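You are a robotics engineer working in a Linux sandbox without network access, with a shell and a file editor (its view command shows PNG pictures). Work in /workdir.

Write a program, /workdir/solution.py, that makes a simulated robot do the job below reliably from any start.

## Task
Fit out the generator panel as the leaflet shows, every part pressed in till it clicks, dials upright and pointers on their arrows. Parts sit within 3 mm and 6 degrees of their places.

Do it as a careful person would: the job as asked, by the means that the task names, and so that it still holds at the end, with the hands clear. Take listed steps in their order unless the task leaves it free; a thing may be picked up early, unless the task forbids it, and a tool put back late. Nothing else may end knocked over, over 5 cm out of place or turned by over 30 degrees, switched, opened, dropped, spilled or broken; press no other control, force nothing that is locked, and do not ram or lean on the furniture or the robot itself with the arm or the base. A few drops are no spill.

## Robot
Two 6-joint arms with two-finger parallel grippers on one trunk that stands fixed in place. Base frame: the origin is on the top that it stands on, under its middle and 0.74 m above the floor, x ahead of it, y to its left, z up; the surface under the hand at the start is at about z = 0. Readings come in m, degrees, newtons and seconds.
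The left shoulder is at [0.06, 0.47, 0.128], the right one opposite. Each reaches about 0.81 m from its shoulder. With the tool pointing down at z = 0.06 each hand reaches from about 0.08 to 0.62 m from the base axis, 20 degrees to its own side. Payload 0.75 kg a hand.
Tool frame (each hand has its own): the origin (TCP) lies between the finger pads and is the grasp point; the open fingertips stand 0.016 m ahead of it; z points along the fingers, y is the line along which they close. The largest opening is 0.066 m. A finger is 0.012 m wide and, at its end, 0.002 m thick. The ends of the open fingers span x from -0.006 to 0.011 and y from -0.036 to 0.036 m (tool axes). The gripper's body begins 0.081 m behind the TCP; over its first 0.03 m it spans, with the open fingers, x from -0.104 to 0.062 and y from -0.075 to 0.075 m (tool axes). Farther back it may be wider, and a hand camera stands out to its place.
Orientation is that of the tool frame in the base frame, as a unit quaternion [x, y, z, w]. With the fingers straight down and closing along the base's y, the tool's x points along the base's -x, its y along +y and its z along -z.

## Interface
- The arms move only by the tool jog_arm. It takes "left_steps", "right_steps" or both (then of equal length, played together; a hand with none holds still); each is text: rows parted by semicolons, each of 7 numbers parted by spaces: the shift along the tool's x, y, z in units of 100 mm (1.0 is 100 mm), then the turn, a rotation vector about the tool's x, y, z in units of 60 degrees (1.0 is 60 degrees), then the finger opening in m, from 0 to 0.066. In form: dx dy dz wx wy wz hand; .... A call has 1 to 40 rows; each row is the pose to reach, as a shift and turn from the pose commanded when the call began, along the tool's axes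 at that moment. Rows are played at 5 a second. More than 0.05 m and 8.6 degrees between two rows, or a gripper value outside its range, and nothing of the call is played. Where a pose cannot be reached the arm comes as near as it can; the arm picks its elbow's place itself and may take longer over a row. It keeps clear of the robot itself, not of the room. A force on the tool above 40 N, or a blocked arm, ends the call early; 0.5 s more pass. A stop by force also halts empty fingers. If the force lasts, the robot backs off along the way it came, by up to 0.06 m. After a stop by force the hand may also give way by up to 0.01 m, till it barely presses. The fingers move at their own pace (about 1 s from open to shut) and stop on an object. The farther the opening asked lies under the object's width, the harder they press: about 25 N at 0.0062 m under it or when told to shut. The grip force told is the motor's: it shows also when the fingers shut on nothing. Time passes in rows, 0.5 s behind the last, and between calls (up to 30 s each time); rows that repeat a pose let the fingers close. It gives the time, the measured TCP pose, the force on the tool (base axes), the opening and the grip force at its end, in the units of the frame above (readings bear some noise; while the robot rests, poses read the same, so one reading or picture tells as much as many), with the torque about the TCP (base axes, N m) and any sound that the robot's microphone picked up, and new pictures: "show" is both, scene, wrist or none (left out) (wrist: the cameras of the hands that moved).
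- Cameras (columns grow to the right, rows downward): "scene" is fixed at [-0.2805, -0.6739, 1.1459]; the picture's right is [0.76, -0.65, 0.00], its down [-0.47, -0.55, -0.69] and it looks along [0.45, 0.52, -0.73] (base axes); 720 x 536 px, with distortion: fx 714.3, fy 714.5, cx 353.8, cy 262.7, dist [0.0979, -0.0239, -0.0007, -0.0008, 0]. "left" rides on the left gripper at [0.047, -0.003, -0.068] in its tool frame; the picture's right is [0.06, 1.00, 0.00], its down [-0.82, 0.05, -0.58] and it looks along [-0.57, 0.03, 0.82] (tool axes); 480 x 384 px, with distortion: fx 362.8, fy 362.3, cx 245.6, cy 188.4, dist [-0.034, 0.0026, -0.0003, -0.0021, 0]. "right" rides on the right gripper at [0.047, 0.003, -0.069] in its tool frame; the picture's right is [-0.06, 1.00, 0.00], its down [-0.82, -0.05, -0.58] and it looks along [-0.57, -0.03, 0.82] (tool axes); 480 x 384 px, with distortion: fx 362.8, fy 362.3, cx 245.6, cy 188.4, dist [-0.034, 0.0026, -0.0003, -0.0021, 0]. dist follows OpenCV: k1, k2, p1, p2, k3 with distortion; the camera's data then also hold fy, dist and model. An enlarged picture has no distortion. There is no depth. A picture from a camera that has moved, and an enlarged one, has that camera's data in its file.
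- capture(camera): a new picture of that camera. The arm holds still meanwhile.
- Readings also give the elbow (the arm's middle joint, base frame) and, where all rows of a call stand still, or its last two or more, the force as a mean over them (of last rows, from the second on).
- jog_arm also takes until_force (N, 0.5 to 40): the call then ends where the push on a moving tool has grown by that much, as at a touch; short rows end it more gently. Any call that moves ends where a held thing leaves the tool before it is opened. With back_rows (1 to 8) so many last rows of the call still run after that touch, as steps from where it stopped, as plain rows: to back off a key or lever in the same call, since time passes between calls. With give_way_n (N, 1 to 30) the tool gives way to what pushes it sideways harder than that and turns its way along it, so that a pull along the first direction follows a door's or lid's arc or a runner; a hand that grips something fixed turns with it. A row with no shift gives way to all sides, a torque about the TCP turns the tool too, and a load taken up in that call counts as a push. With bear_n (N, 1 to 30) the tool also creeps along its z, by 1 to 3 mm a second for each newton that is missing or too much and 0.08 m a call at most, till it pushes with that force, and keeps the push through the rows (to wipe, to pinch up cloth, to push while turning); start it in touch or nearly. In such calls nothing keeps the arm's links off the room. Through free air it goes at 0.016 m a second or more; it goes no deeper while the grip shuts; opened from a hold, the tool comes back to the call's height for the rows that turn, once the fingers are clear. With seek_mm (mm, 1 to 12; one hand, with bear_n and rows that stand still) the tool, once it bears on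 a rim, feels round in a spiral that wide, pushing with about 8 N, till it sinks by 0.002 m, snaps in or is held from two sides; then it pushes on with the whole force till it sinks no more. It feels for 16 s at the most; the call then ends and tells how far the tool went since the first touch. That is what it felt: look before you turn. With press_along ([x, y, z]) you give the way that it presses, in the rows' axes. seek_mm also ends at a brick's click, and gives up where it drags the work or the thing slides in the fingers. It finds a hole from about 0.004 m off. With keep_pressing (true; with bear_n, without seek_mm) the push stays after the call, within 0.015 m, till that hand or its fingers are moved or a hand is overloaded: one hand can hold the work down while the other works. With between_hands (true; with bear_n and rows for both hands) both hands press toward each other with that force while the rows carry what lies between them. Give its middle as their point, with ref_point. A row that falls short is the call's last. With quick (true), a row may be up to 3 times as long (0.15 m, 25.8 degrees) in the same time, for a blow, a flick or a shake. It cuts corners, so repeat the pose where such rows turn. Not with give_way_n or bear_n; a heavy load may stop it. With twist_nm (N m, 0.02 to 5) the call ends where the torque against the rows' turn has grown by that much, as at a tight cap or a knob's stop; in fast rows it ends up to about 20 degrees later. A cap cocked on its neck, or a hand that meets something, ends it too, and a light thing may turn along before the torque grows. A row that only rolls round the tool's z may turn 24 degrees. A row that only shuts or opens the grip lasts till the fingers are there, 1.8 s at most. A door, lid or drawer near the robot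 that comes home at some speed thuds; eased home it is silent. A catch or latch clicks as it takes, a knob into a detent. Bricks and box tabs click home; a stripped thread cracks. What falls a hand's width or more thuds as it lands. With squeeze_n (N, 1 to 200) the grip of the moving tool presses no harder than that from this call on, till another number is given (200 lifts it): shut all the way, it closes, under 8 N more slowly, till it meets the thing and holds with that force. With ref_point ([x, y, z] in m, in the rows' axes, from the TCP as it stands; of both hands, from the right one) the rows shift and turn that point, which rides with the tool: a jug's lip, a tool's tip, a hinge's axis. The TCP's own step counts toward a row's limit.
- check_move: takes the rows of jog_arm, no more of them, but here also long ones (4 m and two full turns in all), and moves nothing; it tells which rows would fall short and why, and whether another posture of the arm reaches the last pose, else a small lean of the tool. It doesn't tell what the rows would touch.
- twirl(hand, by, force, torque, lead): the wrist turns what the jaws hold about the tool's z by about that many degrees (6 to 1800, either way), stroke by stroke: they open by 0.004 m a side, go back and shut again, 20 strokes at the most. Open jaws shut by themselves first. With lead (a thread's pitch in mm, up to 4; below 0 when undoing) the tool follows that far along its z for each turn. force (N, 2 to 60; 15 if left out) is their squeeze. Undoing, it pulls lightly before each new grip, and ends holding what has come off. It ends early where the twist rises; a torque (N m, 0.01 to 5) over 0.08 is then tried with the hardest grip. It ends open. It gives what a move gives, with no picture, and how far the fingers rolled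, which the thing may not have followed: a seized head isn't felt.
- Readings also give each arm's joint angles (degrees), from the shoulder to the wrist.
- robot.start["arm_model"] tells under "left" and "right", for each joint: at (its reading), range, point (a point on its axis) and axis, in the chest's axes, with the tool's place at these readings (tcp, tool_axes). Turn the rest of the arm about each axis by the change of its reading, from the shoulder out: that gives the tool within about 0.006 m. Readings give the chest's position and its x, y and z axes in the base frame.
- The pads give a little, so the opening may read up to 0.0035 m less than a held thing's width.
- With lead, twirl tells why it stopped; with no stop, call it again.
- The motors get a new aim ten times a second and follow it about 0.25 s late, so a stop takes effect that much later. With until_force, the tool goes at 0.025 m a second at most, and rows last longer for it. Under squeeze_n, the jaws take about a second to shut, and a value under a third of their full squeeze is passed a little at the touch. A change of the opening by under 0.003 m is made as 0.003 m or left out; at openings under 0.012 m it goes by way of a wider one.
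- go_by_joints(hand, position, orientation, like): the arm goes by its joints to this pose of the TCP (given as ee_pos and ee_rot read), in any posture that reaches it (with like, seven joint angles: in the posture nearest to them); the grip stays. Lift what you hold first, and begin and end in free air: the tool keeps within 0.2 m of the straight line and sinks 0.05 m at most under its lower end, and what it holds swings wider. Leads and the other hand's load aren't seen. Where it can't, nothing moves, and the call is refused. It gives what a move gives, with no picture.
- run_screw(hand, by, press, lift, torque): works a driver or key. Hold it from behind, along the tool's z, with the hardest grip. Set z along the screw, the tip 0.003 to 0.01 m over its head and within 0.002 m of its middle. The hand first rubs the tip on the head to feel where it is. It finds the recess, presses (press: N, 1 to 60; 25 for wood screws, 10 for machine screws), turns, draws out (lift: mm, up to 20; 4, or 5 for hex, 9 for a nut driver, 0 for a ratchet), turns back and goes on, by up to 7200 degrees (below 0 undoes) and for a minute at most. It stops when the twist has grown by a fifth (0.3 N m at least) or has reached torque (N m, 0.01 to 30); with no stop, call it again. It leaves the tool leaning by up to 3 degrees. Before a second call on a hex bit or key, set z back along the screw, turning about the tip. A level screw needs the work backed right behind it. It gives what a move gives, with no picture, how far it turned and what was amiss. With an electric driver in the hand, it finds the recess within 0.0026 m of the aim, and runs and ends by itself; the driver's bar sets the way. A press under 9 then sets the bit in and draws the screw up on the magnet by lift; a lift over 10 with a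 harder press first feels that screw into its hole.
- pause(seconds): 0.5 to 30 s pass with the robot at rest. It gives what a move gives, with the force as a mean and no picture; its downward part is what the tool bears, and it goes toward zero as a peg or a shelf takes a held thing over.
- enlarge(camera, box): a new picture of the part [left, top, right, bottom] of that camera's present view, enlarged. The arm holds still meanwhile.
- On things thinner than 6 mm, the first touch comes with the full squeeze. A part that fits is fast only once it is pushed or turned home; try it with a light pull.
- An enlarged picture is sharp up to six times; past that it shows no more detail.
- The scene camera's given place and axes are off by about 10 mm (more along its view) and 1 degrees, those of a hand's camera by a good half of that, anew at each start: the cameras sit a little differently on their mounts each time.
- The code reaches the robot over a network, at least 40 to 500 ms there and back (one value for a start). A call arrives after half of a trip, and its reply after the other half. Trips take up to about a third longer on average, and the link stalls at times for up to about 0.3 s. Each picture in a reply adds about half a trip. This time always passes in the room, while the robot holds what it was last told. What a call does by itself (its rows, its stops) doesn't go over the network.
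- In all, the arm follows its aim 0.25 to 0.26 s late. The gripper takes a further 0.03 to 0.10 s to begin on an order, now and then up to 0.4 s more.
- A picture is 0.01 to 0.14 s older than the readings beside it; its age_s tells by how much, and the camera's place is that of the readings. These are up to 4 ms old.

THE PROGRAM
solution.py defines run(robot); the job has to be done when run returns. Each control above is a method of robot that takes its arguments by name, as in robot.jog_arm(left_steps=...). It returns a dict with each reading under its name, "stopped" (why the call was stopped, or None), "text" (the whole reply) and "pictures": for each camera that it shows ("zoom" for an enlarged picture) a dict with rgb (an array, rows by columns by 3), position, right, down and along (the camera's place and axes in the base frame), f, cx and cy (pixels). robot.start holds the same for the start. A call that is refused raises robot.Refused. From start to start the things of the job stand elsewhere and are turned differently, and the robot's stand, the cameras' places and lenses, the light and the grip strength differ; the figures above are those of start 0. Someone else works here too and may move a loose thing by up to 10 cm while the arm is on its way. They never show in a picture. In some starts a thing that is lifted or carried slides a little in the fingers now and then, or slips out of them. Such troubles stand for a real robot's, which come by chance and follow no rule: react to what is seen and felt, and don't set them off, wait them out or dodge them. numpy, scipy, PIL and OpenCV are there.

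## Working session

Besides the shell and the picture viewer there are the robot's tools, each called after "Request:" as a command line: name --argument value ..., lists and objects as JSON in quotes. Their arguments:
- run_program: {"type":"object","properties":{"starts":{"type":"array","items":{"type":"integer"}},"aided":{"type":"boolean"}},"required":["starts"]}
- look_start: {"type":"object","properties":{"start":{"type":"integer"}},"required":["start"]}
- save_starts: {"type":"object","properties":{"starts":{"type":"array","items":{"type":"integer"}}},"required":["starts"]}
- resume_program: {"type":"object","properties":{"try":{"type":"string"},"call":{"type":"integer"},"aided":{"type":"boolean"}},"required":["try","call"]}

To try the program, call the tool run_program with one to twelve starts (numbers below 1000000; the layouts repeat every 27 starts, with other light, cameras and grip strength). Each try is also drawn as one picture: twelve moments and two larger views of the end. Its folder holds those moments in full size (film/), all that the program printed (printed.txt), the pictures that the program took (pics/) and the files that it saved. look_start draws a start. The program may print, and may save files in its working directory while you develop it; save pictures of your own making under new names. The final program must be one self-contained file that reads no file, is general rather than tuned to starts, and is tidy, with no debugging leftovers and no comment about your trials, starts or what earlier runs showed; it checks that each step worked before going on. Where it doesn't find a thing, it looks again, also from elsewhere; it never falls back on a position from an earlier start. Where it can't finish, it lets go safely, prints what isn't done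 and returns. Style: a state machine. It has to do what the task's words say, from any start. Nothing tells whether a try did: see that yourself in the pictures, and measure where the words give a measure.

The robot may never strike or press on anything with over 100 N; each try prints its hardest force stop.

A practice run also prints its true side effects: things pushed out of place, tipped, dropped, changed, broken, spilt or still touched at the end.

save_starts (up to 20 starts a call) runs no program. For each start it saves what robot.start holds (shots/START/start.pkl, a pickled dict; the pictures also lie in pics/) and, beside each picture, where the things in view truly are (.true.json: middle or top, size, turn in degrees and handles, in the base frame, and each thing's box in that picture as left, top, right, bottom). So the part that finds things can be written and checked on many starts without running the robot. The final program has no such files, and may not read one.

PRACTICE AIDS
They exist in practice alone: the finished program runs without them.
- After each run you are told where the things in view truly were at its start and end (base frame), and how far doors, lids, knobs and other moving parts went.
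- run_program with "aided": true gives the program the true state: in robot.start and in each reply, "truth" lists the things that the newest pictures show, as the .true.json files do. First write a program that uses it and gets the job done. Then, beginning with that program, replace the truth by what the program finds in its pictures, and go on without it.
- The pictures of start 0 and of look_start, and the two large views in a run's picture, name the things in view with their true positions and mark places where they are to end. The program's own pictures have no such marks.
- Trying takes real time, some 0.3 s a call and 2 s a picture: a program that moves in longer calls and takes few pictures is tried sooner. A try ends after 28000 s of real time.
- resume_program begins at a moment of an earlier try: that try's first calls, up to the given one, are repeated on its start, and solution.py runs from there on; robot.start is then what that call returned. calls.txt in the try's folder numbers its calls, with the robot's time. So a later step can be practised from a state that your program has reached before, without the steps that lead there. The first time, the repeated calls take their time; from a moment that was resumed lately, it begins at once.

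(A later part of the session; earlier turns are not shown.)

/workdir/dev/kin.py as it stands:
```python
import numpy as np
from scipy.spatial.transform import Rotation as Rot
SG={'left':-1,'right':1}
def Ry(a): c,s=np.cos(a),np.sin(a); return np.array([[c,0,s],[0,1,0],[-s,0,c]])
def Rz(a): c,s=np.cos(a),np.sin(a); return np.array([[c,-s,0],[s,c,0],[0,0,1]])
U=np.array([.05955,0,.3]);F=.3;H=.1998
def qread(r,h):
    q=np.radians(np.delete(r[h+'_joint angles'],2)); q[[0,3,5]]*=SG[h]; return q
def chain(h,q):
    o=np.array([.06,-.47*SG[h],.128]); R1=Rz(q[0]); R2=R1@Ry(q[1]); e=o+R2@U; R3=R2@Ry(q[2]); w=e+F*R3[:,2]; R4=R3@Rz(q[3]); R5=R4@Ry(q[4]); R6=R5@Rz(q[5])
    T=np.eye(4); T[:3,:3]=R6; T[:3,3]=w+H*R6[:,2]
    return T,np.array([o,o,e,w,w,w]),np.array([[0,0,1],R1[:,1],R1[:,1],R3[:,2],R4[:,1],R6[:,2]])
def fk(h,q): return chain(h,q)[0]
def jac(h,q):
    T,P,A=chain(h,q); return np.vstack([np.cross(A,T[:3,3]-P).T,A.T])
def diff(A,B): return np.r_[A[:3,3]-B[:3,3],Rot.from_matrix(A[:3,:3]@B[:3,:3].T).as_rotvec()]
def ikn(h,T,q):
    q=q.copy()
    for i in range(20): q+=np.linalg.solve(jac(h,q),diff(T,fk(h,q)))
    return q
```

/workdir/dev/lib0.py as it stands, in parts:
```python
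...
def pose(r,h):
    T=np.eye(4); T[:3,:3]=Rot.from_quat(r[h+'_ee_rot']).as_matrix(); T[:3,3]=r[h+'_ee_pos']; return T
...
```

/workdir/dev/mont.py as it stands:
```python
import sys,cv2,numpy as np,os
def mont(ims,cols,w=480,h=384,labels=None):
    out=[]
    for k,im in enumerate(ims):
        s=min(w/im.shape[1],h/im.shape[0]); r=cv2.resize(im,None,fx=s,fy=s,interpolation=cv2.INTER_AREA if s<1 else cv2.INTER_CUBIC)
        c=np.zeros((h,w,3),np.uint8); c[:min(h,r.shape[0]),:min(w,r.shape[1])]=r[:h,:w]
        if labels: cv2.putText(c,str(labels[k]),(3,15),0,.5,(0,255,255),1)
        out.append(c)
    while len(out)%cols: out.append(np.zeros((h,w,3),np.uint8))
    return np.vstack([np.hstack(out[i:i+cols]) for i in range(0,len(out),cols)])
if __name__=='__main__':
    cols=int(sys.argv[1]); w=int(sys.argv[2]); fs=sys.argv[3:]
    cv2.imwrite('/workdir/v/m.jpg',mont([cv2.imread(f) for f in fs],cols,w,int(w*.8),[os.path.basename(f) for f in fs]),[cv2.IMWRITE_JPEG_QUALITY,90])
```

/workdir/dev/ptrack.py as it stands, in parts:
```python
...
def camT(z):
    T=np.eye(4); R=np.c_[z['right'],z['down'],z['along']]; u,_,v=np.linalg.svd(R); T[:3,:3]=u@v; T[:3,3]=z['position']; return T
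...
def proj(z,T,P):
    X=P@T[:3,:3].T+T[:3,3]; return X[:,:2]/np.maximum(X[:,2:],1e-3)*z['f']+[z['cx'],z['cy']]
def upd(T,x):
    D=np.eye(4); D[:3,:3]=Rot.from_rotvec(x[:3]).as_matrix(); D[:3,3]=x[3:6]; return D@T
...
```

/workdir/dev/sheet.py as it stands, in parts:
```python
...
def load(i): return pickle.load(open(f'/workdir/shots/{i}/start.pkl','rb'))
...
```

View /workdir/v/m.jpg

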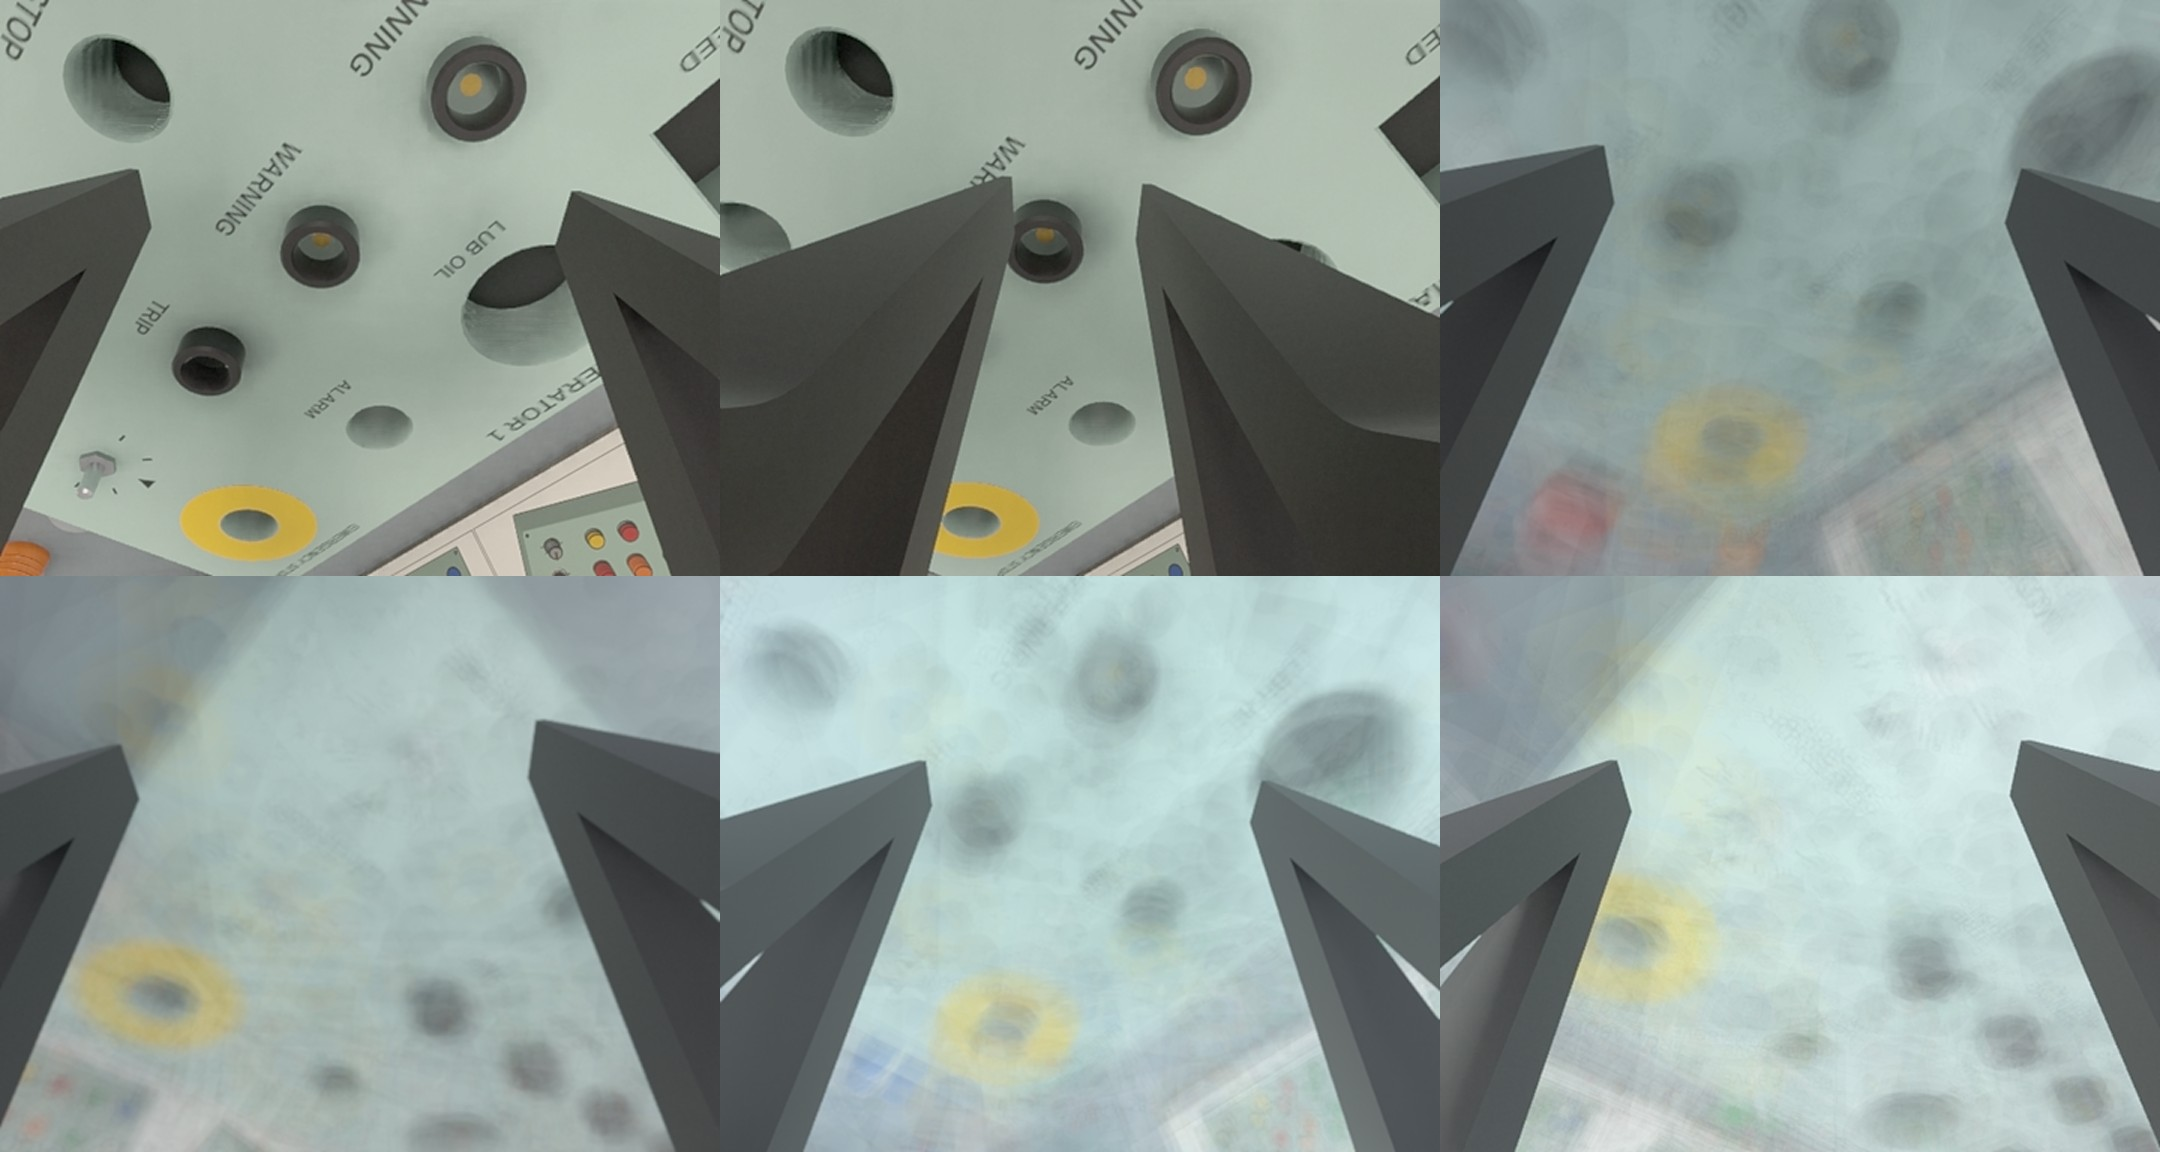

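```bash
cd /workdir && cat > dev/fing1.py <<'E'
import sys; sys.path.insert(0,'dev')
from ptrack import *; from lib0 import pose
from kin import *
from mont import mont
np.set_printoptions(suppress=True,precision=2,linewidth=170)
log,pics=pickle.load(open('runs/010_start16/data.pkl','rb'))
r=log[1][2]
def mount(r,h,z): return np.linalg.inv(pose(r,h))@camT(z)
S=[dict(n='16 left',M=mount(r,'left',pics[0][1]),pics=[(op,z) for op,z,zc in pics],px=np.array([(138,170),(151,227),(573,191),(556,245)])/1.5)]
PX={}
for st in (3,10,4,14):
    d=pickle.load(open(f'runs/006_start{st}/data.pkl','rb'))
    for h in ('left','right'):
        L=[(r,z) for hh,r,z in d if hh==h]; z=dict(L[0][1]); z['rgb']=np.mean([z['rgb'] for r,z in L],0)
        S.append(dict(n=f'{st} {h}',M=mount(L[0][0],h,L[0][1]),pics=[(np.mean([r[h+'_opening'] for r,z in L]),z)]))
pickle.dump(S,open('dev/fing.pkl','wb'))
# points of one finger: outer far, outer tip, A, B, inner far (x, dy, z) mm
G=np.array([[25,14,-20],[8,2,16],[8,0,16],[-2,0,16],[-15,3,-35.]])
SEG=[(0,1,.45,.97),(2,3,.15,.85),(3,4,.04,.9)]
def pts(G,op):
    P=[];D=[]
    for s in (-1,1):
        g=(G+[0,op*500,0])*[1,s,1]/1000
        for a,b,u,v in SEG:
            t=np.linspace(u,v,20)[:,None]; P.append(g[a]+t*(g[b]-g[a])); D.append(np.tile((g[b]-g[a])*-s,(20,1)))
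        P.append(g[1]+np.array([[.4],[.5],[.6]])*(g[2]-g[1])); D.append(np.tile((g[2]-g[1])*-s,(3,1)))
    return np.vstack(P),np.vstack(D)
def meas(z,T,P,D,rad):
    p=proj(z,T,P); t=proj(z,T,P+1e-3*D)-p; t/=np.linalg.norm(t,axis=1)[:,None]; n=np.c_[t[:,1],-t[:,0]]
    s=np.arange(-rad,rad+.01,.5); q=(p[:,None]+s[None,:,None]*n[:,None]).astype('f4')
    v=cv2.remap(cv2.GaussianBlur(z['rgb'].astype('f4').mean(2),(0,0),.6),q[...,0],q[...,1],cv2.INTER_CUBIC,borderMode=cv2.BORDER_REPLICATE)
    d=np.zeros_like(v); d[:,1:-1]=v[:,2:]-v[:,:-2]
    k=d.argmax(1); i=np.arange(len(k)); a,b,c=d[i,k-1],d[i,k],d[i,np.minimum(k+1,len(s)-1)]
    off=s[k]+.5*(a-c)/(2*(a-2*b+c)-1e-6)
    return (b>12)&(a>0)&(c>0)&(p>3).all(1)&(p<[477,381]).all(1),p+off[:,None]*n,n
def U(T,x): return upd(T,x*([1/57.3]*3+[.001]*3))
s=S[0]; T0=np.linalg.inv(s['M'])
# manual corners for the four openings (px/1.5): O_far_left, A, B, C
man={0:[(0,200),(131,169),(138,170),(151,227),(0,560),(720,245),(581,191),(573,191),(556,245),(690,575)],
     2:[(0,275),(284,177),(291,177),(293,234),(198,575),(720,318),(430,185),(423,185),(416,241),(474,575)]}
def res0(x):
    g=G+x[6:].reshape(5,3); T=U(T0,x[:6]); out=[x[:6]*.02,x[6:]*.001,(g[2:4,1]).ravel(),[g[2,2]-16,g[3,2]-16,g[1,2]-16,g[0,2]+20,g[4,2]+35,g[2,0]+g[3,0]-6]]
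    for k,m in man.items():
        op,z=s['pics'][k]; m=np.array(m).reshape(2,5,2)/1.5
        for j,sg in enumerate((-1,1)):
            p=proj(z,T,(g+[0,op*500,0])*[1,sg,1]/1000); out.append((p[1:4]-m[j,1:4]).ravel())
            for a,b in ((0,1),(4,3)):
                d=p[a]-p[b]; d/=np.linalg.norm(d); out.append([np.cross(np.r_[d,0],np.r_[m[j,a]-p[b],0])[2]])
    return np.concatenate(out)
r=least_squares(res0,np.zeros(21)); G=G+r.x[6:].reshape(5,3); print(r.x[:6],G,abs(r.fun).max())
s['T']=U(T0,r.x[:6])
for s in S[1:]:
    op,z=s['pics'][0]; T=np.linalg.inv(s['M']); P,D=pts(G,op)
    for rad in (40,30,20,10,5,3):
        ok,q,n=meas(z,T,P,D,rad); rr=least_squares(lambda x:np.r_[((proj(z,U(T,x),P[ok])-q[ok])*n[ok]).sum(1),x*.01*rad],np.zeros(6),loss='cauchy',f_scale=rad/5); T=U(T,rr.x)
    s['T']=T; print(s['n'],ok.sum(),rr.fun.std())
for it in range(3):
    ob=[[meas(z,s['T'],*pts(G,op),3) for op,z in s['pics']] for s in S]
    def res(x):
        g=G+x[:15].reshape(5,3); out=[100*np.array([g[2,1]-g[3,1],g[2,2]-16,g[3,2]-16,g[1,2]-16,g[0,2]+20,g[4,2]+35,g[2,0]+g[3,0]-6])]
        for k,s in enumerate(S):
            for (op,z),(ok,q,n) in zip(s['pics'],ob[k]): out.append(((proj(z,U(s['T'],x[15+6*k:21+6*k]),pts(g,op)[0][ok])-q[ok])*n[ok]).sum(1))
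        return np.concatenate(out)
    r=least_squares(res,np.zeros(15+6*len(S)),loss='cauchy',f_scale=.3); G=G+r.x[:15].reshape(5,3)
    for k,s in enumerate(S): s['T']=U(s['T'],r.x[15+6*k:21+6*k])
print(G,np.median(abs(r.fun)),len(r.fun))
out=pickle.load(open('dev/pnp.pkl','rb'))
def v6(T): return np.r_[T[:3,3]*1000,Rot.from_matrix(T[:3,:3]).as_rotvec(degrees=True)]
for s in S:
    print(s['n'],'cam in tool',np.linalg.inv(s['T'])[:3,3]*1000,'vs given (cam axes)',v6(np.linalg.inv(s['M'])@np.linalg.inv(s['T'])), s['pics'][0][1]['f'])
pickle.dump((G,{s['n']:s['T'] for s in S}),open('dev/fingfit.pkl','wb'))
E
python3 dev/fing1.py
```

```text
[  2.14   0.67  -0.33  -3.04   4.59 -10.74] [[ 12.41  27.37 -20.  ]
 [  8.14   1.05  15.92]
 [  7.99  -0.    16.07]
 [ -1.99   0.01  16.01]
 [-17.66   5.57 -35.  ]] 5.683881773851567
3 left 96 0.6338708051131715
3 right 97 0.6728097770674226
10 left 118 0.7589405957698216
10 right 105 0.679597386174304
4 left 101 0.5858642684957736
4 right 102 0.6535234687627319
14 left 115 0.752085800595445
14 right 109 0.6796082643724313
[[ 15.5   17.56 -20.  ]
 [  8.06   1.33  16.  ]
 [  7.97  -0.09  16.  ]
 [ -1.97  -0.09  16.  ]
 [-20.13   5.14 -35.  ]] 0.0734398422462517 1434
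16 left cam in tool [ 42.47  -0.17 -58.25] vs given (cam axes) [ 2.81 -1.92 10.88 -0.72 -0.44  0.22] 352.6
3 left cam in tool [ 39.69  -4.01 -63.46] vs given (cam axes) [-1.75  2.73  8.13 -0.17  0.29  0.23] 352.6
3 right cam in tool [ 39.93   9.1  -63.4 ] vs given (cam axes) [ 6.39  1.27  8.45 -0.47 -0.33 -0.07] 352.6
10 left cam in tool [ 54.12  -5.22 -78.06] vs given (cam axes) [ -1.96  -0.02 -11.9   -0.61   0.39  -0.04] 352.6
10 right cam in tool [ 44.98   1.34 -63.81] vs given (cam axes) [-1.47 -1.53  5.73 -1.32 -0.28 -0.5 ] 352.6
4 left cam in tool [ 44.28  -1.91 -60.78] vs given (cam axes) [ 0.72 -1.79  7.88 -0.4   0.68  0.14] 352.6
4 right cam in tool [ 42.93   3.7  -59.32] vs given (cam axes) [ 1.22 -2.76 10.27 -0.19 -0.76  0.23] 352.6
14 left cam in tool [ 52.66   0.34 -77.77] vs given (cam axes) [  3.17   0.85 -11.34   0.53   0.76  -0.04] 352.6
14 right cam in tool [ 47.75   0.28 -64.06] vs given (cam axes) [-2.26 -3.66  4.08 -0.47 -0.62  0.18] 352.6
```

```bash
cd /workdir && cat > dev/kfit3.py <<'E'
import sys; sys.path.insert(0,'dev')
from ptrack import *
from kin import *; from lib0 import pose
out=pickle.load(open('dev/pnp.pkl','rb')); G,FT=pickle.load(open('dev/fingfit.pkl','rb'))
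np.set_printoptions(suppress=True,precision=2,linewidth=170)
def grav(h,q):
    T,Pj,A=chain(h,q); o,e,w=Pj[0],Pj[2],Pj[3]; g=np.array([0,0,-9.81])
    ms=[(.8,(o+e)/2,2),(.7,(e+w)/2,4),(.7,w+T[:3,:3]@[-.015,0,.08],6)]
    return np.array([sum(A[j]@np.cross(c-Pj[j],m*g) for m,c,n in ms if j<n) for j in range(6)])
U=lambda x:upd(np.eye(4),x*([1/57.3]*3+[.001]*3))
K=[]
for st in out:
  for h in ('left','right'):
    L=[o for o in out[st] if o['h']==h and len(o['res'][1])>60]
    M=[np.linalg.inv(pose(o['r'],h))@camT(o['z']) for o in L]; M0=np.eye(4); M0[:3,3]=np.mean([m[:3,3] for m in M],0); M0[:3,:3]=Rot.from_matrix([m[:3,:3] for m in M]).mean().as_matrix()
    for o in L:
        o['q']=ikn(h,camT(o['z'])@np.linalg.inv(M0),qread(o['r'],h)); o['g']=grav(h,o['q'])
    K.append((st,h,L,np.linalg.inv(FT[f'{st} {h}'])))
sts=list(out)
mode=sys.argv[1]
def parts(x):
    D=U(x[:6]); R=[]
    for k,(st,h,L,M) in enumerate(K):
        a=x[8+12+18*k:][:18]; w=x[8+3*sts.index(st):][:3]
        E=[]
        for o in L:
            W=o['W'].copy(); W[2,3]=.05+x[6]/1000; W[:2,3]+=w[:2]/1000; W[:3,:3]=Rz(w[2]/57.3)@W[:3,:3]
            C=np.linalg.inv(o['res'][0]); C[:3,3]*=1+x[7]/100
            e=diff(fk(h,o['q']+np.radians(a[:6]+a[6:12]*o['g']))@D@M@U(a[12:]),W@C)
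            # error at the point looked at
            Cw=W@C; e[:3]+=np.cross(e[3:],Cw[:3,2]*.15)
            E.append(e*([1000]*3+[200]*3))
        R.append(np.array(E))
    return R
def res(x):
    A=x[20:].reshape(-1,18)
    return np.r_[np.concatenate([e.ravel() for e in parts(x)]),x[:6]*[.01,.01,10,.01,.01,.01],x[8:20]*.7,(A[:,:6]*.1).ravel(),(A[:,6:12]*.2).ravel(),(A[:,12:]*float(mode)).ravel()]
from scipy.sparse import lil_matrix
x0=np.zeros(20+18*len(K)); n=len(res(x0)); S=lil_matrix((n,len(x0)),dtype=int); i=0
for k,(st,h,L,M) in enumerate(K):
    S[i:i+6*len(L),:20]=1; S[i:i+6*len(L),20+18*k:38+18*k]=1; i+=6*len(L)
def jacf(x):
    r0=res(x); J=np.zeros((n,len(x)))
    for j in range(20):
        y=x.copy(); y[j]+=1e-3; J[:,j]=(res(y)-r0)/1e-3
    for j in range(18):
        y=x.copy(); y[20+j::18]+=1e-3; d=(res(y)-r0)/1e-3; a=0
        for k,(st,h,L,M) in enumerate(K):
            J[a:a+6*len(L),20+18*k+j]=d[a:a+6*len(L)]; a+=6*len(L)
            m=a0+18+(j//6)*6*len(K)+6*k+j%6; J[m,20+18*k+j]=d[m]
    return J
a0=i
r=least_squares(res,x0,jac=jacf,loss='cauchy',f_scale=.6,max_nfev=25); x=r.x
print('D',x[:6],'h',50+x[6],'scale %',x[7],'panel',x[8:20])
for k,(E,(st,h,L,M)) in enumerate(zip(parts(x),K)):
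    a=x[20+18*k:][:18]; print(st,h,len(L),'off',a[:6],'sag',a[6:12],'M',a[12:],'err',np.median(abs(E),0))
E
time python3 dev/kfit3.py 10; python3 dev/kfit3.py 0.3
```

```text
D [0.16 0.48 1.12 0.75 0.26 0.87] h 51.00282399841233 scale % -0.43791563737847183 panel [ 0.16  0.37  0.6  -0.38 -0.29 -0.18  0.05  0.39  0.12 -0.65  0.18  0.67]
3 left 28 off [ 0.5  -0.25 -0.04 -0.79  0.22  0.36] sag [-0.    0.   -0.    0.32  0.19 -0.  ] M [ 0.   -0.3   0.02  0.02  0.    0.  ] err [0.23 0.15 0.2  0.23 0.22 0.11]
3 right 26 off [-0.11 -0.28  0.08  0.65 -1.03  1.07] sag [-0.   -0.04  0.09  0.28 -0.12 -0.  ] M [-0.05  0.01  0.85 -0.02 -0.02 -0.01] err [0.14 0.2  0.23 0.18 0.12 0.11]
4 left 15 off [ 1.14 -0.25  0.05 -1.56  0.69 -0.39] sag [ 0.    0.    0.02 -0.14 -0.05 -0.  ] M [-0.02  0.15 -0.01  0.02 -0.   -0.  ] err [0.46 0.76 0.33 0.98 3.1  0.24]
4 right 13 off [-0.06  0.34  0.01 -2.17  0.24 -1.63] sag [ 0.   -0.06  0.1  -0.14  0.03  0.  ] M [-0.03 -0.01 -1.25  0.02  0.01  0.  ] err [0.33 0.35 1.31 3.13 2.58 1.2 ]
14 left 28 off [-1.02  0.65 -0.22  3.35  0.45 -0.62] sag [ 0.    0.01 -0.2  -0.12 -0.06  0.  ] M [ 0.22  0.4  -0.01 -0.02  0.05  0.01] err [0.24 0.58 0.27 0.62 0.53 0.32]
14 right 27 off [ 0.9   0.29 -0.18 -2.33 -0.03  0.99] sag [ 0.    0.03 -0.09  0.06  0.21  0.  ] M [ 0.   -0.04  0.46 -0.01  0.   -0.01] err [0.2  0.19 0.19 0.14 0.19 0.27]
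10 left 28 off [ 0.94  0.32 -0.21 -0.99  1.35  2.18] sag [-0.    0.01 -0.06 -0.28  0.01 -0.  ] M [-0.02 -0.53  0.31  0.02 -0.01  0.01] err [0.16 0.32 0.2  0.17 0.21 0.48]
10 right 28 off [-1.03 -0.42  0.06  1.36  0.68 -0.67] sag [-0.    0.02 -0.05  0.21  0.05 -0.  ] M [ 0.02  0.39  0.4  -0.03 -0.01 -0.01] err [0.45 0.32 0.24 0.47 1.28 0.4 ]
D [0.06 0.15 1.1  0.56 0.35 0.64] h 50.66125535944446 scale % -0.46417896990645935 panel [ 0.12  0.16  0.74 -0.17 -0.19 -0.4   0.19  0.21  0.53 -0.32  0.17  0.32]
3 left 28 off [ 0.45 -0.2  -0.01 -0.79  0.12  0.26] sag [ 0.    0.   -0.01  0.1   0.07 -0.  ] M [ 0.4  -0.33 -0.09  0.2   0.    0.07] err [0.21 0.18 0.22 0.24 0.24 0.12]
3 right 26 off [-0.11 -0.12  0.    0.66 -0.78  0.93] sag [-0.   -0.04  0.02  0.26 -0.1  -0.  ] M [ 0.09 -0.24  1.14 -0.15 -0.39 -0.05] err [0.12 0.26 0.25 0.26 0.16 1.27]
4 left 15 off [ 0.75 -0.31  0.07 -0.95  0.41 -0.22] sag [-0.   -0.01  0.09 -0.06 -0.05 -0.  ] M [ 0.09  0.17 -0.42  0.29 -0.21 -0.1 ] err [0.45 0.85 0.27 1.14 4.9  0.32]
4 right 13 off [-0.42  0.14  0.04 -1.13  0.07 -0.73] sag [ 0.   -0.05  0.17 -0.06  0.04  0.  ] M [-0.11  0.11 -0.85  0.05  0.01  0.  ] err [0.92 0.68 1.86 7.43 6.88 3.47]
14 left 28 off [-0.57  0.28 -0.05  2.14 -0.3  -0.38] sag [-0.    0.01  0.02 -0.1  -0.05  0.  ] M [-0.45  0.85  0.33 -0.21 -0.01  0.19] err [0.23 0.43 0.23 4.69 1.5  0.48]
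14 right 27 off [ 0.7   0.11 -0.06 -2.08 -0.23  0.49] sag [ 0.    0.06 -0.08  0.1   0.01 -0.  ] M [ 0.16 -0.48  0.07  0.16 -0.2  -0.  ] err [0.25 0.17 0.23 0.41 0.9  0.22]
10 left 28 off [ 0.84  0.05 -0.12 -0.93  0.91  1.03] sag [ 0.    0.03 -0.04 -0.09  0.01  0.  ] M [ 0.67 -0.66  0.42  0.32  0.13  0.18] err [0.2  0.39 0.22 0.32 0.35 4.87]
10 right 28 off [-0.89 -0.35  0.07  1.27  0.62 -0.16] sag [-0.    0.02 -0.07  0.06  0.03 -0.  ] M [ 0.34  0.31  0.39 -0.37 -0.1  -0.07] err [0.42 0.36 0.24 0.49 1.3  0.35]
real	0m22.053s
user	0m24.592s
sys	0m0.076s
```

```bash
cd /workdir
python3 - <<'E'
import pickle,numpy as np,cv2,sys
sys.path.insert(0,'dev')
from mont import mont
ims=[];lab=[]
for s in (1,5,7,9,11,13,17,20,22,24,25,26):
    ims.append(cv2.imread(f'shots/{s}/pics/000_scene.png')); lab.append(s)
cv2.imwrite('v/m.jpg',mont(ims,4,540,402,lab),[1,88])
d=pickle.load(open('shots/0/start.pkl','rb')); print(d.keys()); print(d['text'][:1500]); print({k:v for k,v in d['pictures']['left'].items() if k!='rgb'})
log,pics=pickle.load(open('runs/010_start16/data.pkl','rb')); print(log[1][2])
E
```

```text
dict_keys(['stopped', 'text', 'time_s', 'left_ee_pos', 'left_ee_rot', 'left_ft_force', 'left_moment', 'left_opening', 'left_gripper_force', 'left_joint angles', 'left_elbow', 'right_ee_pos', 'right_ee_rot', 'right_ft_force', 'right_moment', 'right_opening', 'right_gripper_force', 'right_joint angles', 'right_elbow', 'chest position', 'chest axes', 'pictures', 'arm_model'])
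time_s: 0.0
left_ee_pos: [0.2777, 0.3888, 0.28]
left_ee_rot: [0.0, 1.0, 0.002, -0.003]
left_ft_force: [1.0, -0.1, -0.2]
left_moment: [0.02, 0.05, 0.0]
left_opening: 0.0661
left_gripper_force: 0.1
left_joint angles: [20.5, -22.8, 0.0, 102.8, 0.0, 100.4, 20.4]
left_elbow: [0.002, 0.4921, 0.4279]
right_ee_pos: [0.3959, -0.47, 0.2045]
right_ee_rot: [-0.002, 1.0, -0.001, -0.005]
right_ft_force: [-0.3, 0.2, 0.7]
right_moment: [0.03, 0.02, 0.01]
right_opening: 0.0661
right_gripper_force: 0.1
right_joint angles: [0.1, -3.9, 0.0, 99.1, -0.1, 85.4, -0.2]
right_elbow: [0.0989, -0.47, 0.4308]
chest position: [-0.0001, 0.0002, 0.1281]
chest axes: [[1.0, 0.0, 0.0], [0.0, 1.0, 0.0], [0.0, 0.0, 1.0]]
{'position': array([0.2314, 0.3859, 0.3487]), 'right': array([-0.0595,  0.9982,  0.0032]), 'down': array([0.8206, 0.0471, 0.5696]), 'along': array([ 0.5684,  0.0365, -0.822 ]), 'f': 362.8, 'cx': 245.6, 'cy': 188.4, 'fy': 362.3, 'dist': array([-0.034 ,  0.0026, -0.0003, -0.0021,  0.    ]), 'model': 'radial', 'age_s': 0.124}
{'stopped': None, 'text': "time_s: 5.9\nleft_ee_pos: [0.3005, 0.1543, 0.1197]\nleft_ee_rot: [0.422, 0.907, 0.005, -0.002]\nleft_ft_force: [-6.3, 8.7, -0.7]\nleft_mean force: [-6.22, 8.97, -1.13]\nleft_moment: [0.24, 0.08, 0.0]\nleft_opening: 0.0659\nleft_gripper_force: 0.1\nleft_joint angles: [52.9, 10.5, 0.0, 97.5, -0.4, 72.5, 3.1]\nleft_elbow: [0.1279, 0.38, 0.4121]\nright_ee_pos: [0.3027, -0.4497, 0.2922]\nright_ee_rot: [0.0, 1.0, -0.001, -0.012]\nright_ft_force: [3.0, -0.7, -2.9]\nright_mean force: [2.64, -0.79, -3.31]\nright_moment: [0.05, -0.26, 0.05]\nright_opening: 0.0659\nright_gripper_force: 0.1\nright_joint angles: [4.8, -19.7, 0.0, 97.9, 0.0, 103.3, 4.7]\nright_elbow: [0.015, -0.474, 0.431]\nleft joints allow a turn about the tool's z of: [170.0, -170.0]\nchest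 position: [0.0001, 0.0002, 0.1279]\nchest axes: [[1.0, 0.0, 0.0], [0.0, 1.0, 0.0], [0.0, 0.0, 1.0]]", 'time_s': 5.9, 'left_ee_pos': [0.3005, 0.1543, 0.1197], 'left_ee_rot': [0.422, 0.907, 0.005, -0.002], 'left_ft_force': [-6.3, 8.7, -0.7], 'left_mean force': [-6.22, 8.97, -1.13], 'left_moment': [0.24, 0.08, 0.0], 'left_opening': 0.0659, 'left_gripper_force': 0.1, 'left_joint angles': [52.9, 10.5, 0.0, 97.5, -0.4, 72.5, 3.1], 'left_elbow': [0.1279, 0.38, 0.4121], 'right_ee_pos': [0.3027, -0.4497, 0.2922], 'right_ee_rot': [0.0, 1.0, -0.001, -0.012], 'right_ft_force': [3.0, -0.7, -2.9], 'right_mean force': [2.64, -0.79, -3.31], 'right_moment': [0.05, -0.26, 0.05], 'right_opening': 0.0659, 'right_gripper_force': 0.1, 'right_joint angles': [4.8, -19.7, 0.0, 97.9, 0.0, 103.3, 4.7], 'right_elbow': [0.015, -0.474, 0.431], "left joints allow a turn about the tool's z of": [170.0, -170.0], 'chest position': [0.0001, 0.0002, 0.1279], 'chest axes': [[1.0, 0.0, 0.0], [0.0, 1.0, 0.0], [0.0, 0.0, 1.0]]}
```

View /workdir/v/m.jpg

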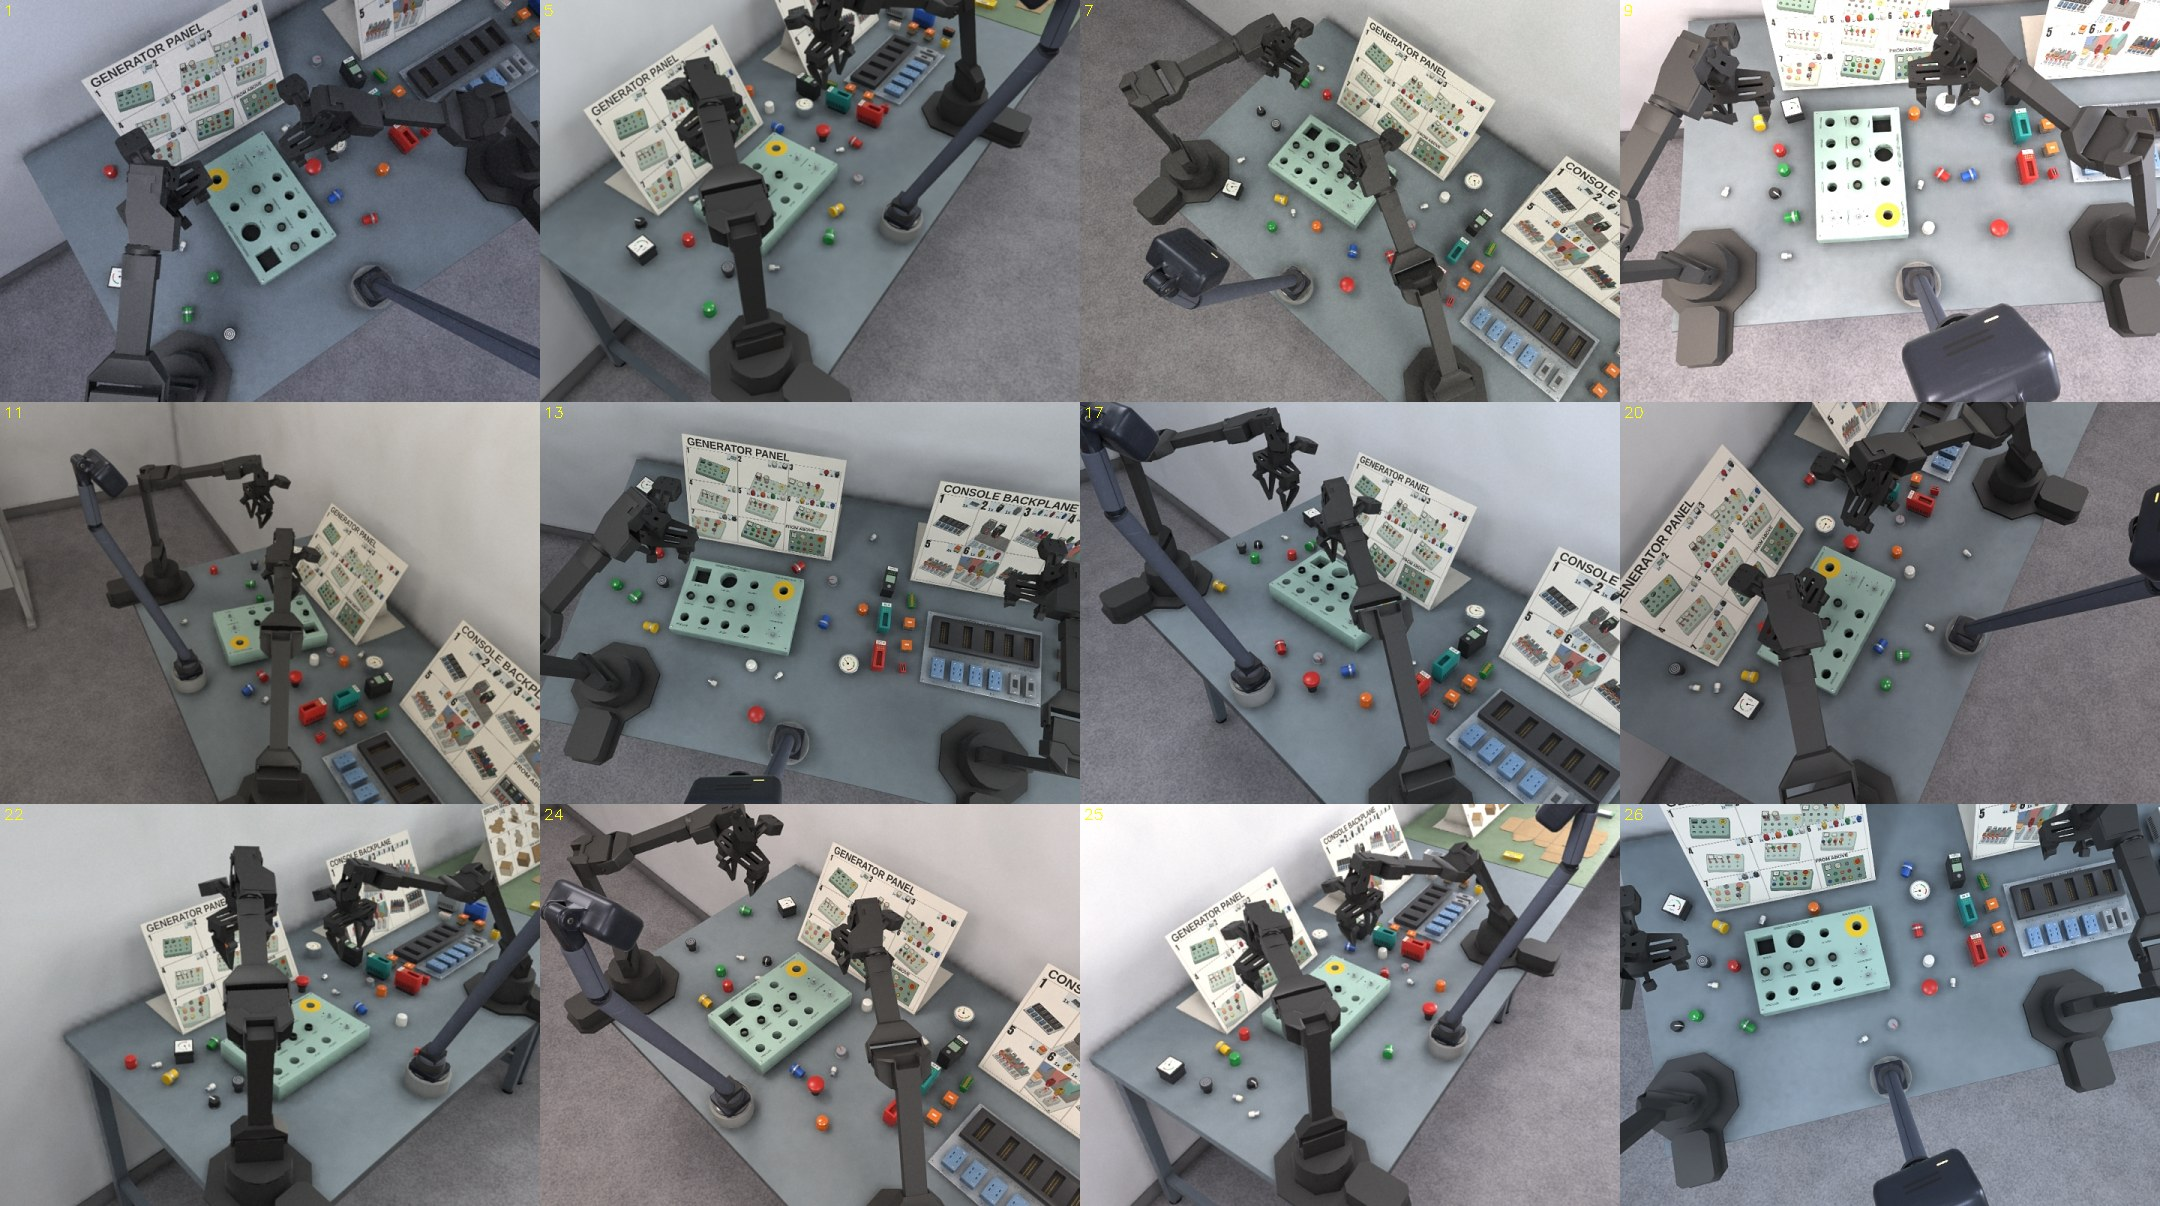

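```bash
mkdir -p /workdir/src && cd /workdir && cat > src/a_geometry.py <<'E'
"""Fits out the generator panel with two arms, guided by the cameras.

Lengths are in metres and angles in radians, unless a table says millimetres.
"""
import itertools

import cv2
import numpy as np
from scipy.optimize import least_squares
from scipy.spatial.transform import Rotation

MM = 0.001
DEG = np.pi / 180


class Trouble(Exception):
    """A step did not work; the message tells what was seen or felt."""


# ------------------------------------------------------------------ geometry

def turn(axis, angle):
    """Rotation matrices about the coordinate axis 0, 1 or 2."""
    angle = np.asarray(angle, float)
    i, j = (axis + 1) % 3, (axis + 2) % 3
    matrix = np.zeros(angle.shape + (3, 3))
    matrix[..., axis, axis] = 1
    matrix[..., i, i] = matrix[..., j, j] = np.cos(angle)
    matrix[..., j, i] = np.sin(angle)
    matrix[..., i, j] = -np.sin(angle)
    return matrix


def frame(place=(0, 0, 0), axes=np.eye(3)):
    """Poses as 4 x 4 matrices."""
    place = np.asarray(place, float)
    pose = np.zeros(np.broadcast_shapes(place.shape[:-1], axes.shape[:-2]) + (4, 4))
    pose[..., :3, :3], pose[..., :3, 3], pose[..., 3, 3] = axes, place, 1
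    return pose


def carry(pose, points):
    """Points given in a frame, in the axes that the frame stands in."""
    return points @ np.swapaxes(pose[..., :3, :3], -1, -2) + pose[..., None, :3, 3]


def nudged(pose, change):
    """The pose shifted by change[:3] and turned about its origin by change[3:]."""
    return frame(pose[:3, 3] + change[:3],
                 Rotation.from_rotvec(change[3:]).as_matrix() @ pose[:3, :3])


def change_to(goal, pose):
    """The change by which `nudged` takes the pose to the goal."""
    spin = Rotation.from_matrix(goal[..., :3, :3] @ np.swapaxes(pose[..., :3, :3], -1, -2))
    return np.concatenate([goal[..., :3, 3] - pose[..., :3, 3], spin.as_rotvec()], -1)


def raised(pose, height):
    return frame((0, 0, height)) @ pose


def length(vectors):
    return np.linalg.norm(vectors, axis=-1)


def unit(vectors):
    return vectors / np.maximum(length(vectors), 1e-12)[..., None]


def bearing(vector):
    return np.arctan2(vector[..., 1], vector[..., 0])


def wrapped(angle):
    return (angle + np.pi) % (2 * np.pi) - np.pi


def circle(count):
    angles = (np.arange(count) + .5) * 2 * np.pi / count
    return np.c_[np.cos(angles), np.sin(angles), np.zeros(count)]


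inverse = np.linalg.inv


# ---------------------------------------------------------------- kinematics

SHOULDER = {'left': np.array([.06, .47, .128]), 'right': np.array([.06, -.47, .128])}
UPPER_ARM, FOREARM, HAND = np.array([.05955, 0, .3]), .3, .1998
LOWEST = np.array([-165, -95, 17, -125, 12, -166]) * DEG
HIGHEST = np.array([165, 67, 172, 125, 121, 166]) * DEG


def tool_axes(heading, lean=0.):
    """Fingers down, camera looking toward the heading; a lean turns the camera downward."""
    return turn(2, heading) @ turn(1, np.pi + np.asarray(lean))


def links(side, joints):
    """The tool's pose, the elbow and the wrist at these joint angles."""
    waist, shoulder, bend, roll, pitch, twist = np.moveaxis(joints, -1, 0)
    upper = turn(2, waist) @ turn(1, shoulder)
    fore = upper @ turn(1, bend)
    hand = fore @ turn(2, roll) @ turn(1, pitch) @ turn(2, twist)
    elbow = SHOULDER[side] + upper @ UPPER_ARM
    wrist = elbow + FOREARM * fore[..., 2]
    return frame(wrist + HAND * hand[..., 2], hand), elbow, wrist


def joints_for(side, tool):
    """Joint angles for tool poses, and the angle by which they keep within their limits."""
    reach = tool[..., :3, 3] - HAND * tool[..., :3, 2] - SHOULDER[side]
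    upper, crook = length(UPPER_ARM), np.arctan2(UPPER_ARM[0], UPPER_ARM[2])
    cosine = (length(reach) ** 2 - upper ** 2 - FOREARM ** 2) / (2 * upper * FOREARM)
    fold = np.arccos(np.clip(cosine, -1, 1))
    slope = (np.arctan2(length(reach[..., :2]), reach[..., 2])
             - np.arctan2(FOREARM * np.sin(fold), upper + FOREARM * np.cos(fold)))
    waist = bearing(reach)
    hand = turn(1, -slope - fold) @ turn(2, -waist) @ tool[..., :3, :3]
    joints = np.stack([waist, slope - crook, fold + crook, bearing(hand[..., 2]),
                       np.arccos(np.clip(hand[..., 2, 2], -1, 1)),
                       np.arctan2(hand[..., 2, 1], -hand[..., 2, 0])], -1)
    return joints, np.minimum(joints - LOWEST, HIGHEST - joints).min(-1)
E
cat > dev/t_kin.py <<'E'
import sys; sys.path[:0]=['src','dev']
from a_geometry import *
import kin
q=np.random.uniform(LOWEST,HIGHEST,(2000,6)); T=links('left',q)[0]; q2,m=joints_for('left',T)
print(np.mean(abs(q2-q).max(1)<1e-6), abs(kin.fk('left',q[0])-T[0]).max())
E
python3 dev/t_kin.py
cat > dev/leaf0.py <<'E'
import sys; sys.path[:0]=['src','dev']
from a_geometry import *
import pickle
from mont import mont
ims=[]
for s in (0,2,3,13,15,17,22,24):
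    z=pickle.load(open(f'shots/{s}/start.pkl','rb'))['pictures']['scene']
    gy,gx=np.meshgrid(np.linspace(.8,-.8,640),np.linspace(.95,-.25,480)); P=np.stack([gx,gy,0*gx],-1)-z['position']
    L=P@np.c_[z['right'],z['down'],z['along']]; uv=cv2.projectPoints(L.reshape(-1,3),np.zeros(3),np.zeros(3),np.array([[z['f'],0,z['cx']],[0,z['fy'],z['cy']],[0,0,1]]),z['dist'])[0].reshape(480,640,2).astype('f4')
    im=cv2.remap(z['rgb'][:,:,::-1],uv[...,0],uv[...,1],1)
    for x in np.arange(-.2,.95,.1):
        for y in np.arange(-.7,.8,.1): cv2.circle(im,(int((.8-y)*400),int((.95-x)*400)),1,(0,255,255) if abs(x)>.01 and abs(y)>.01 else (0,0,255),-1)
    ims.append(im)
cv2.imwrite('v/m.jpg',mont(ims,3,640,480,(0,2,3,13,15,17,22,24)),[1,90])
E
python3 dev/leaf0.py
```

```text
0.7235 0.0
```

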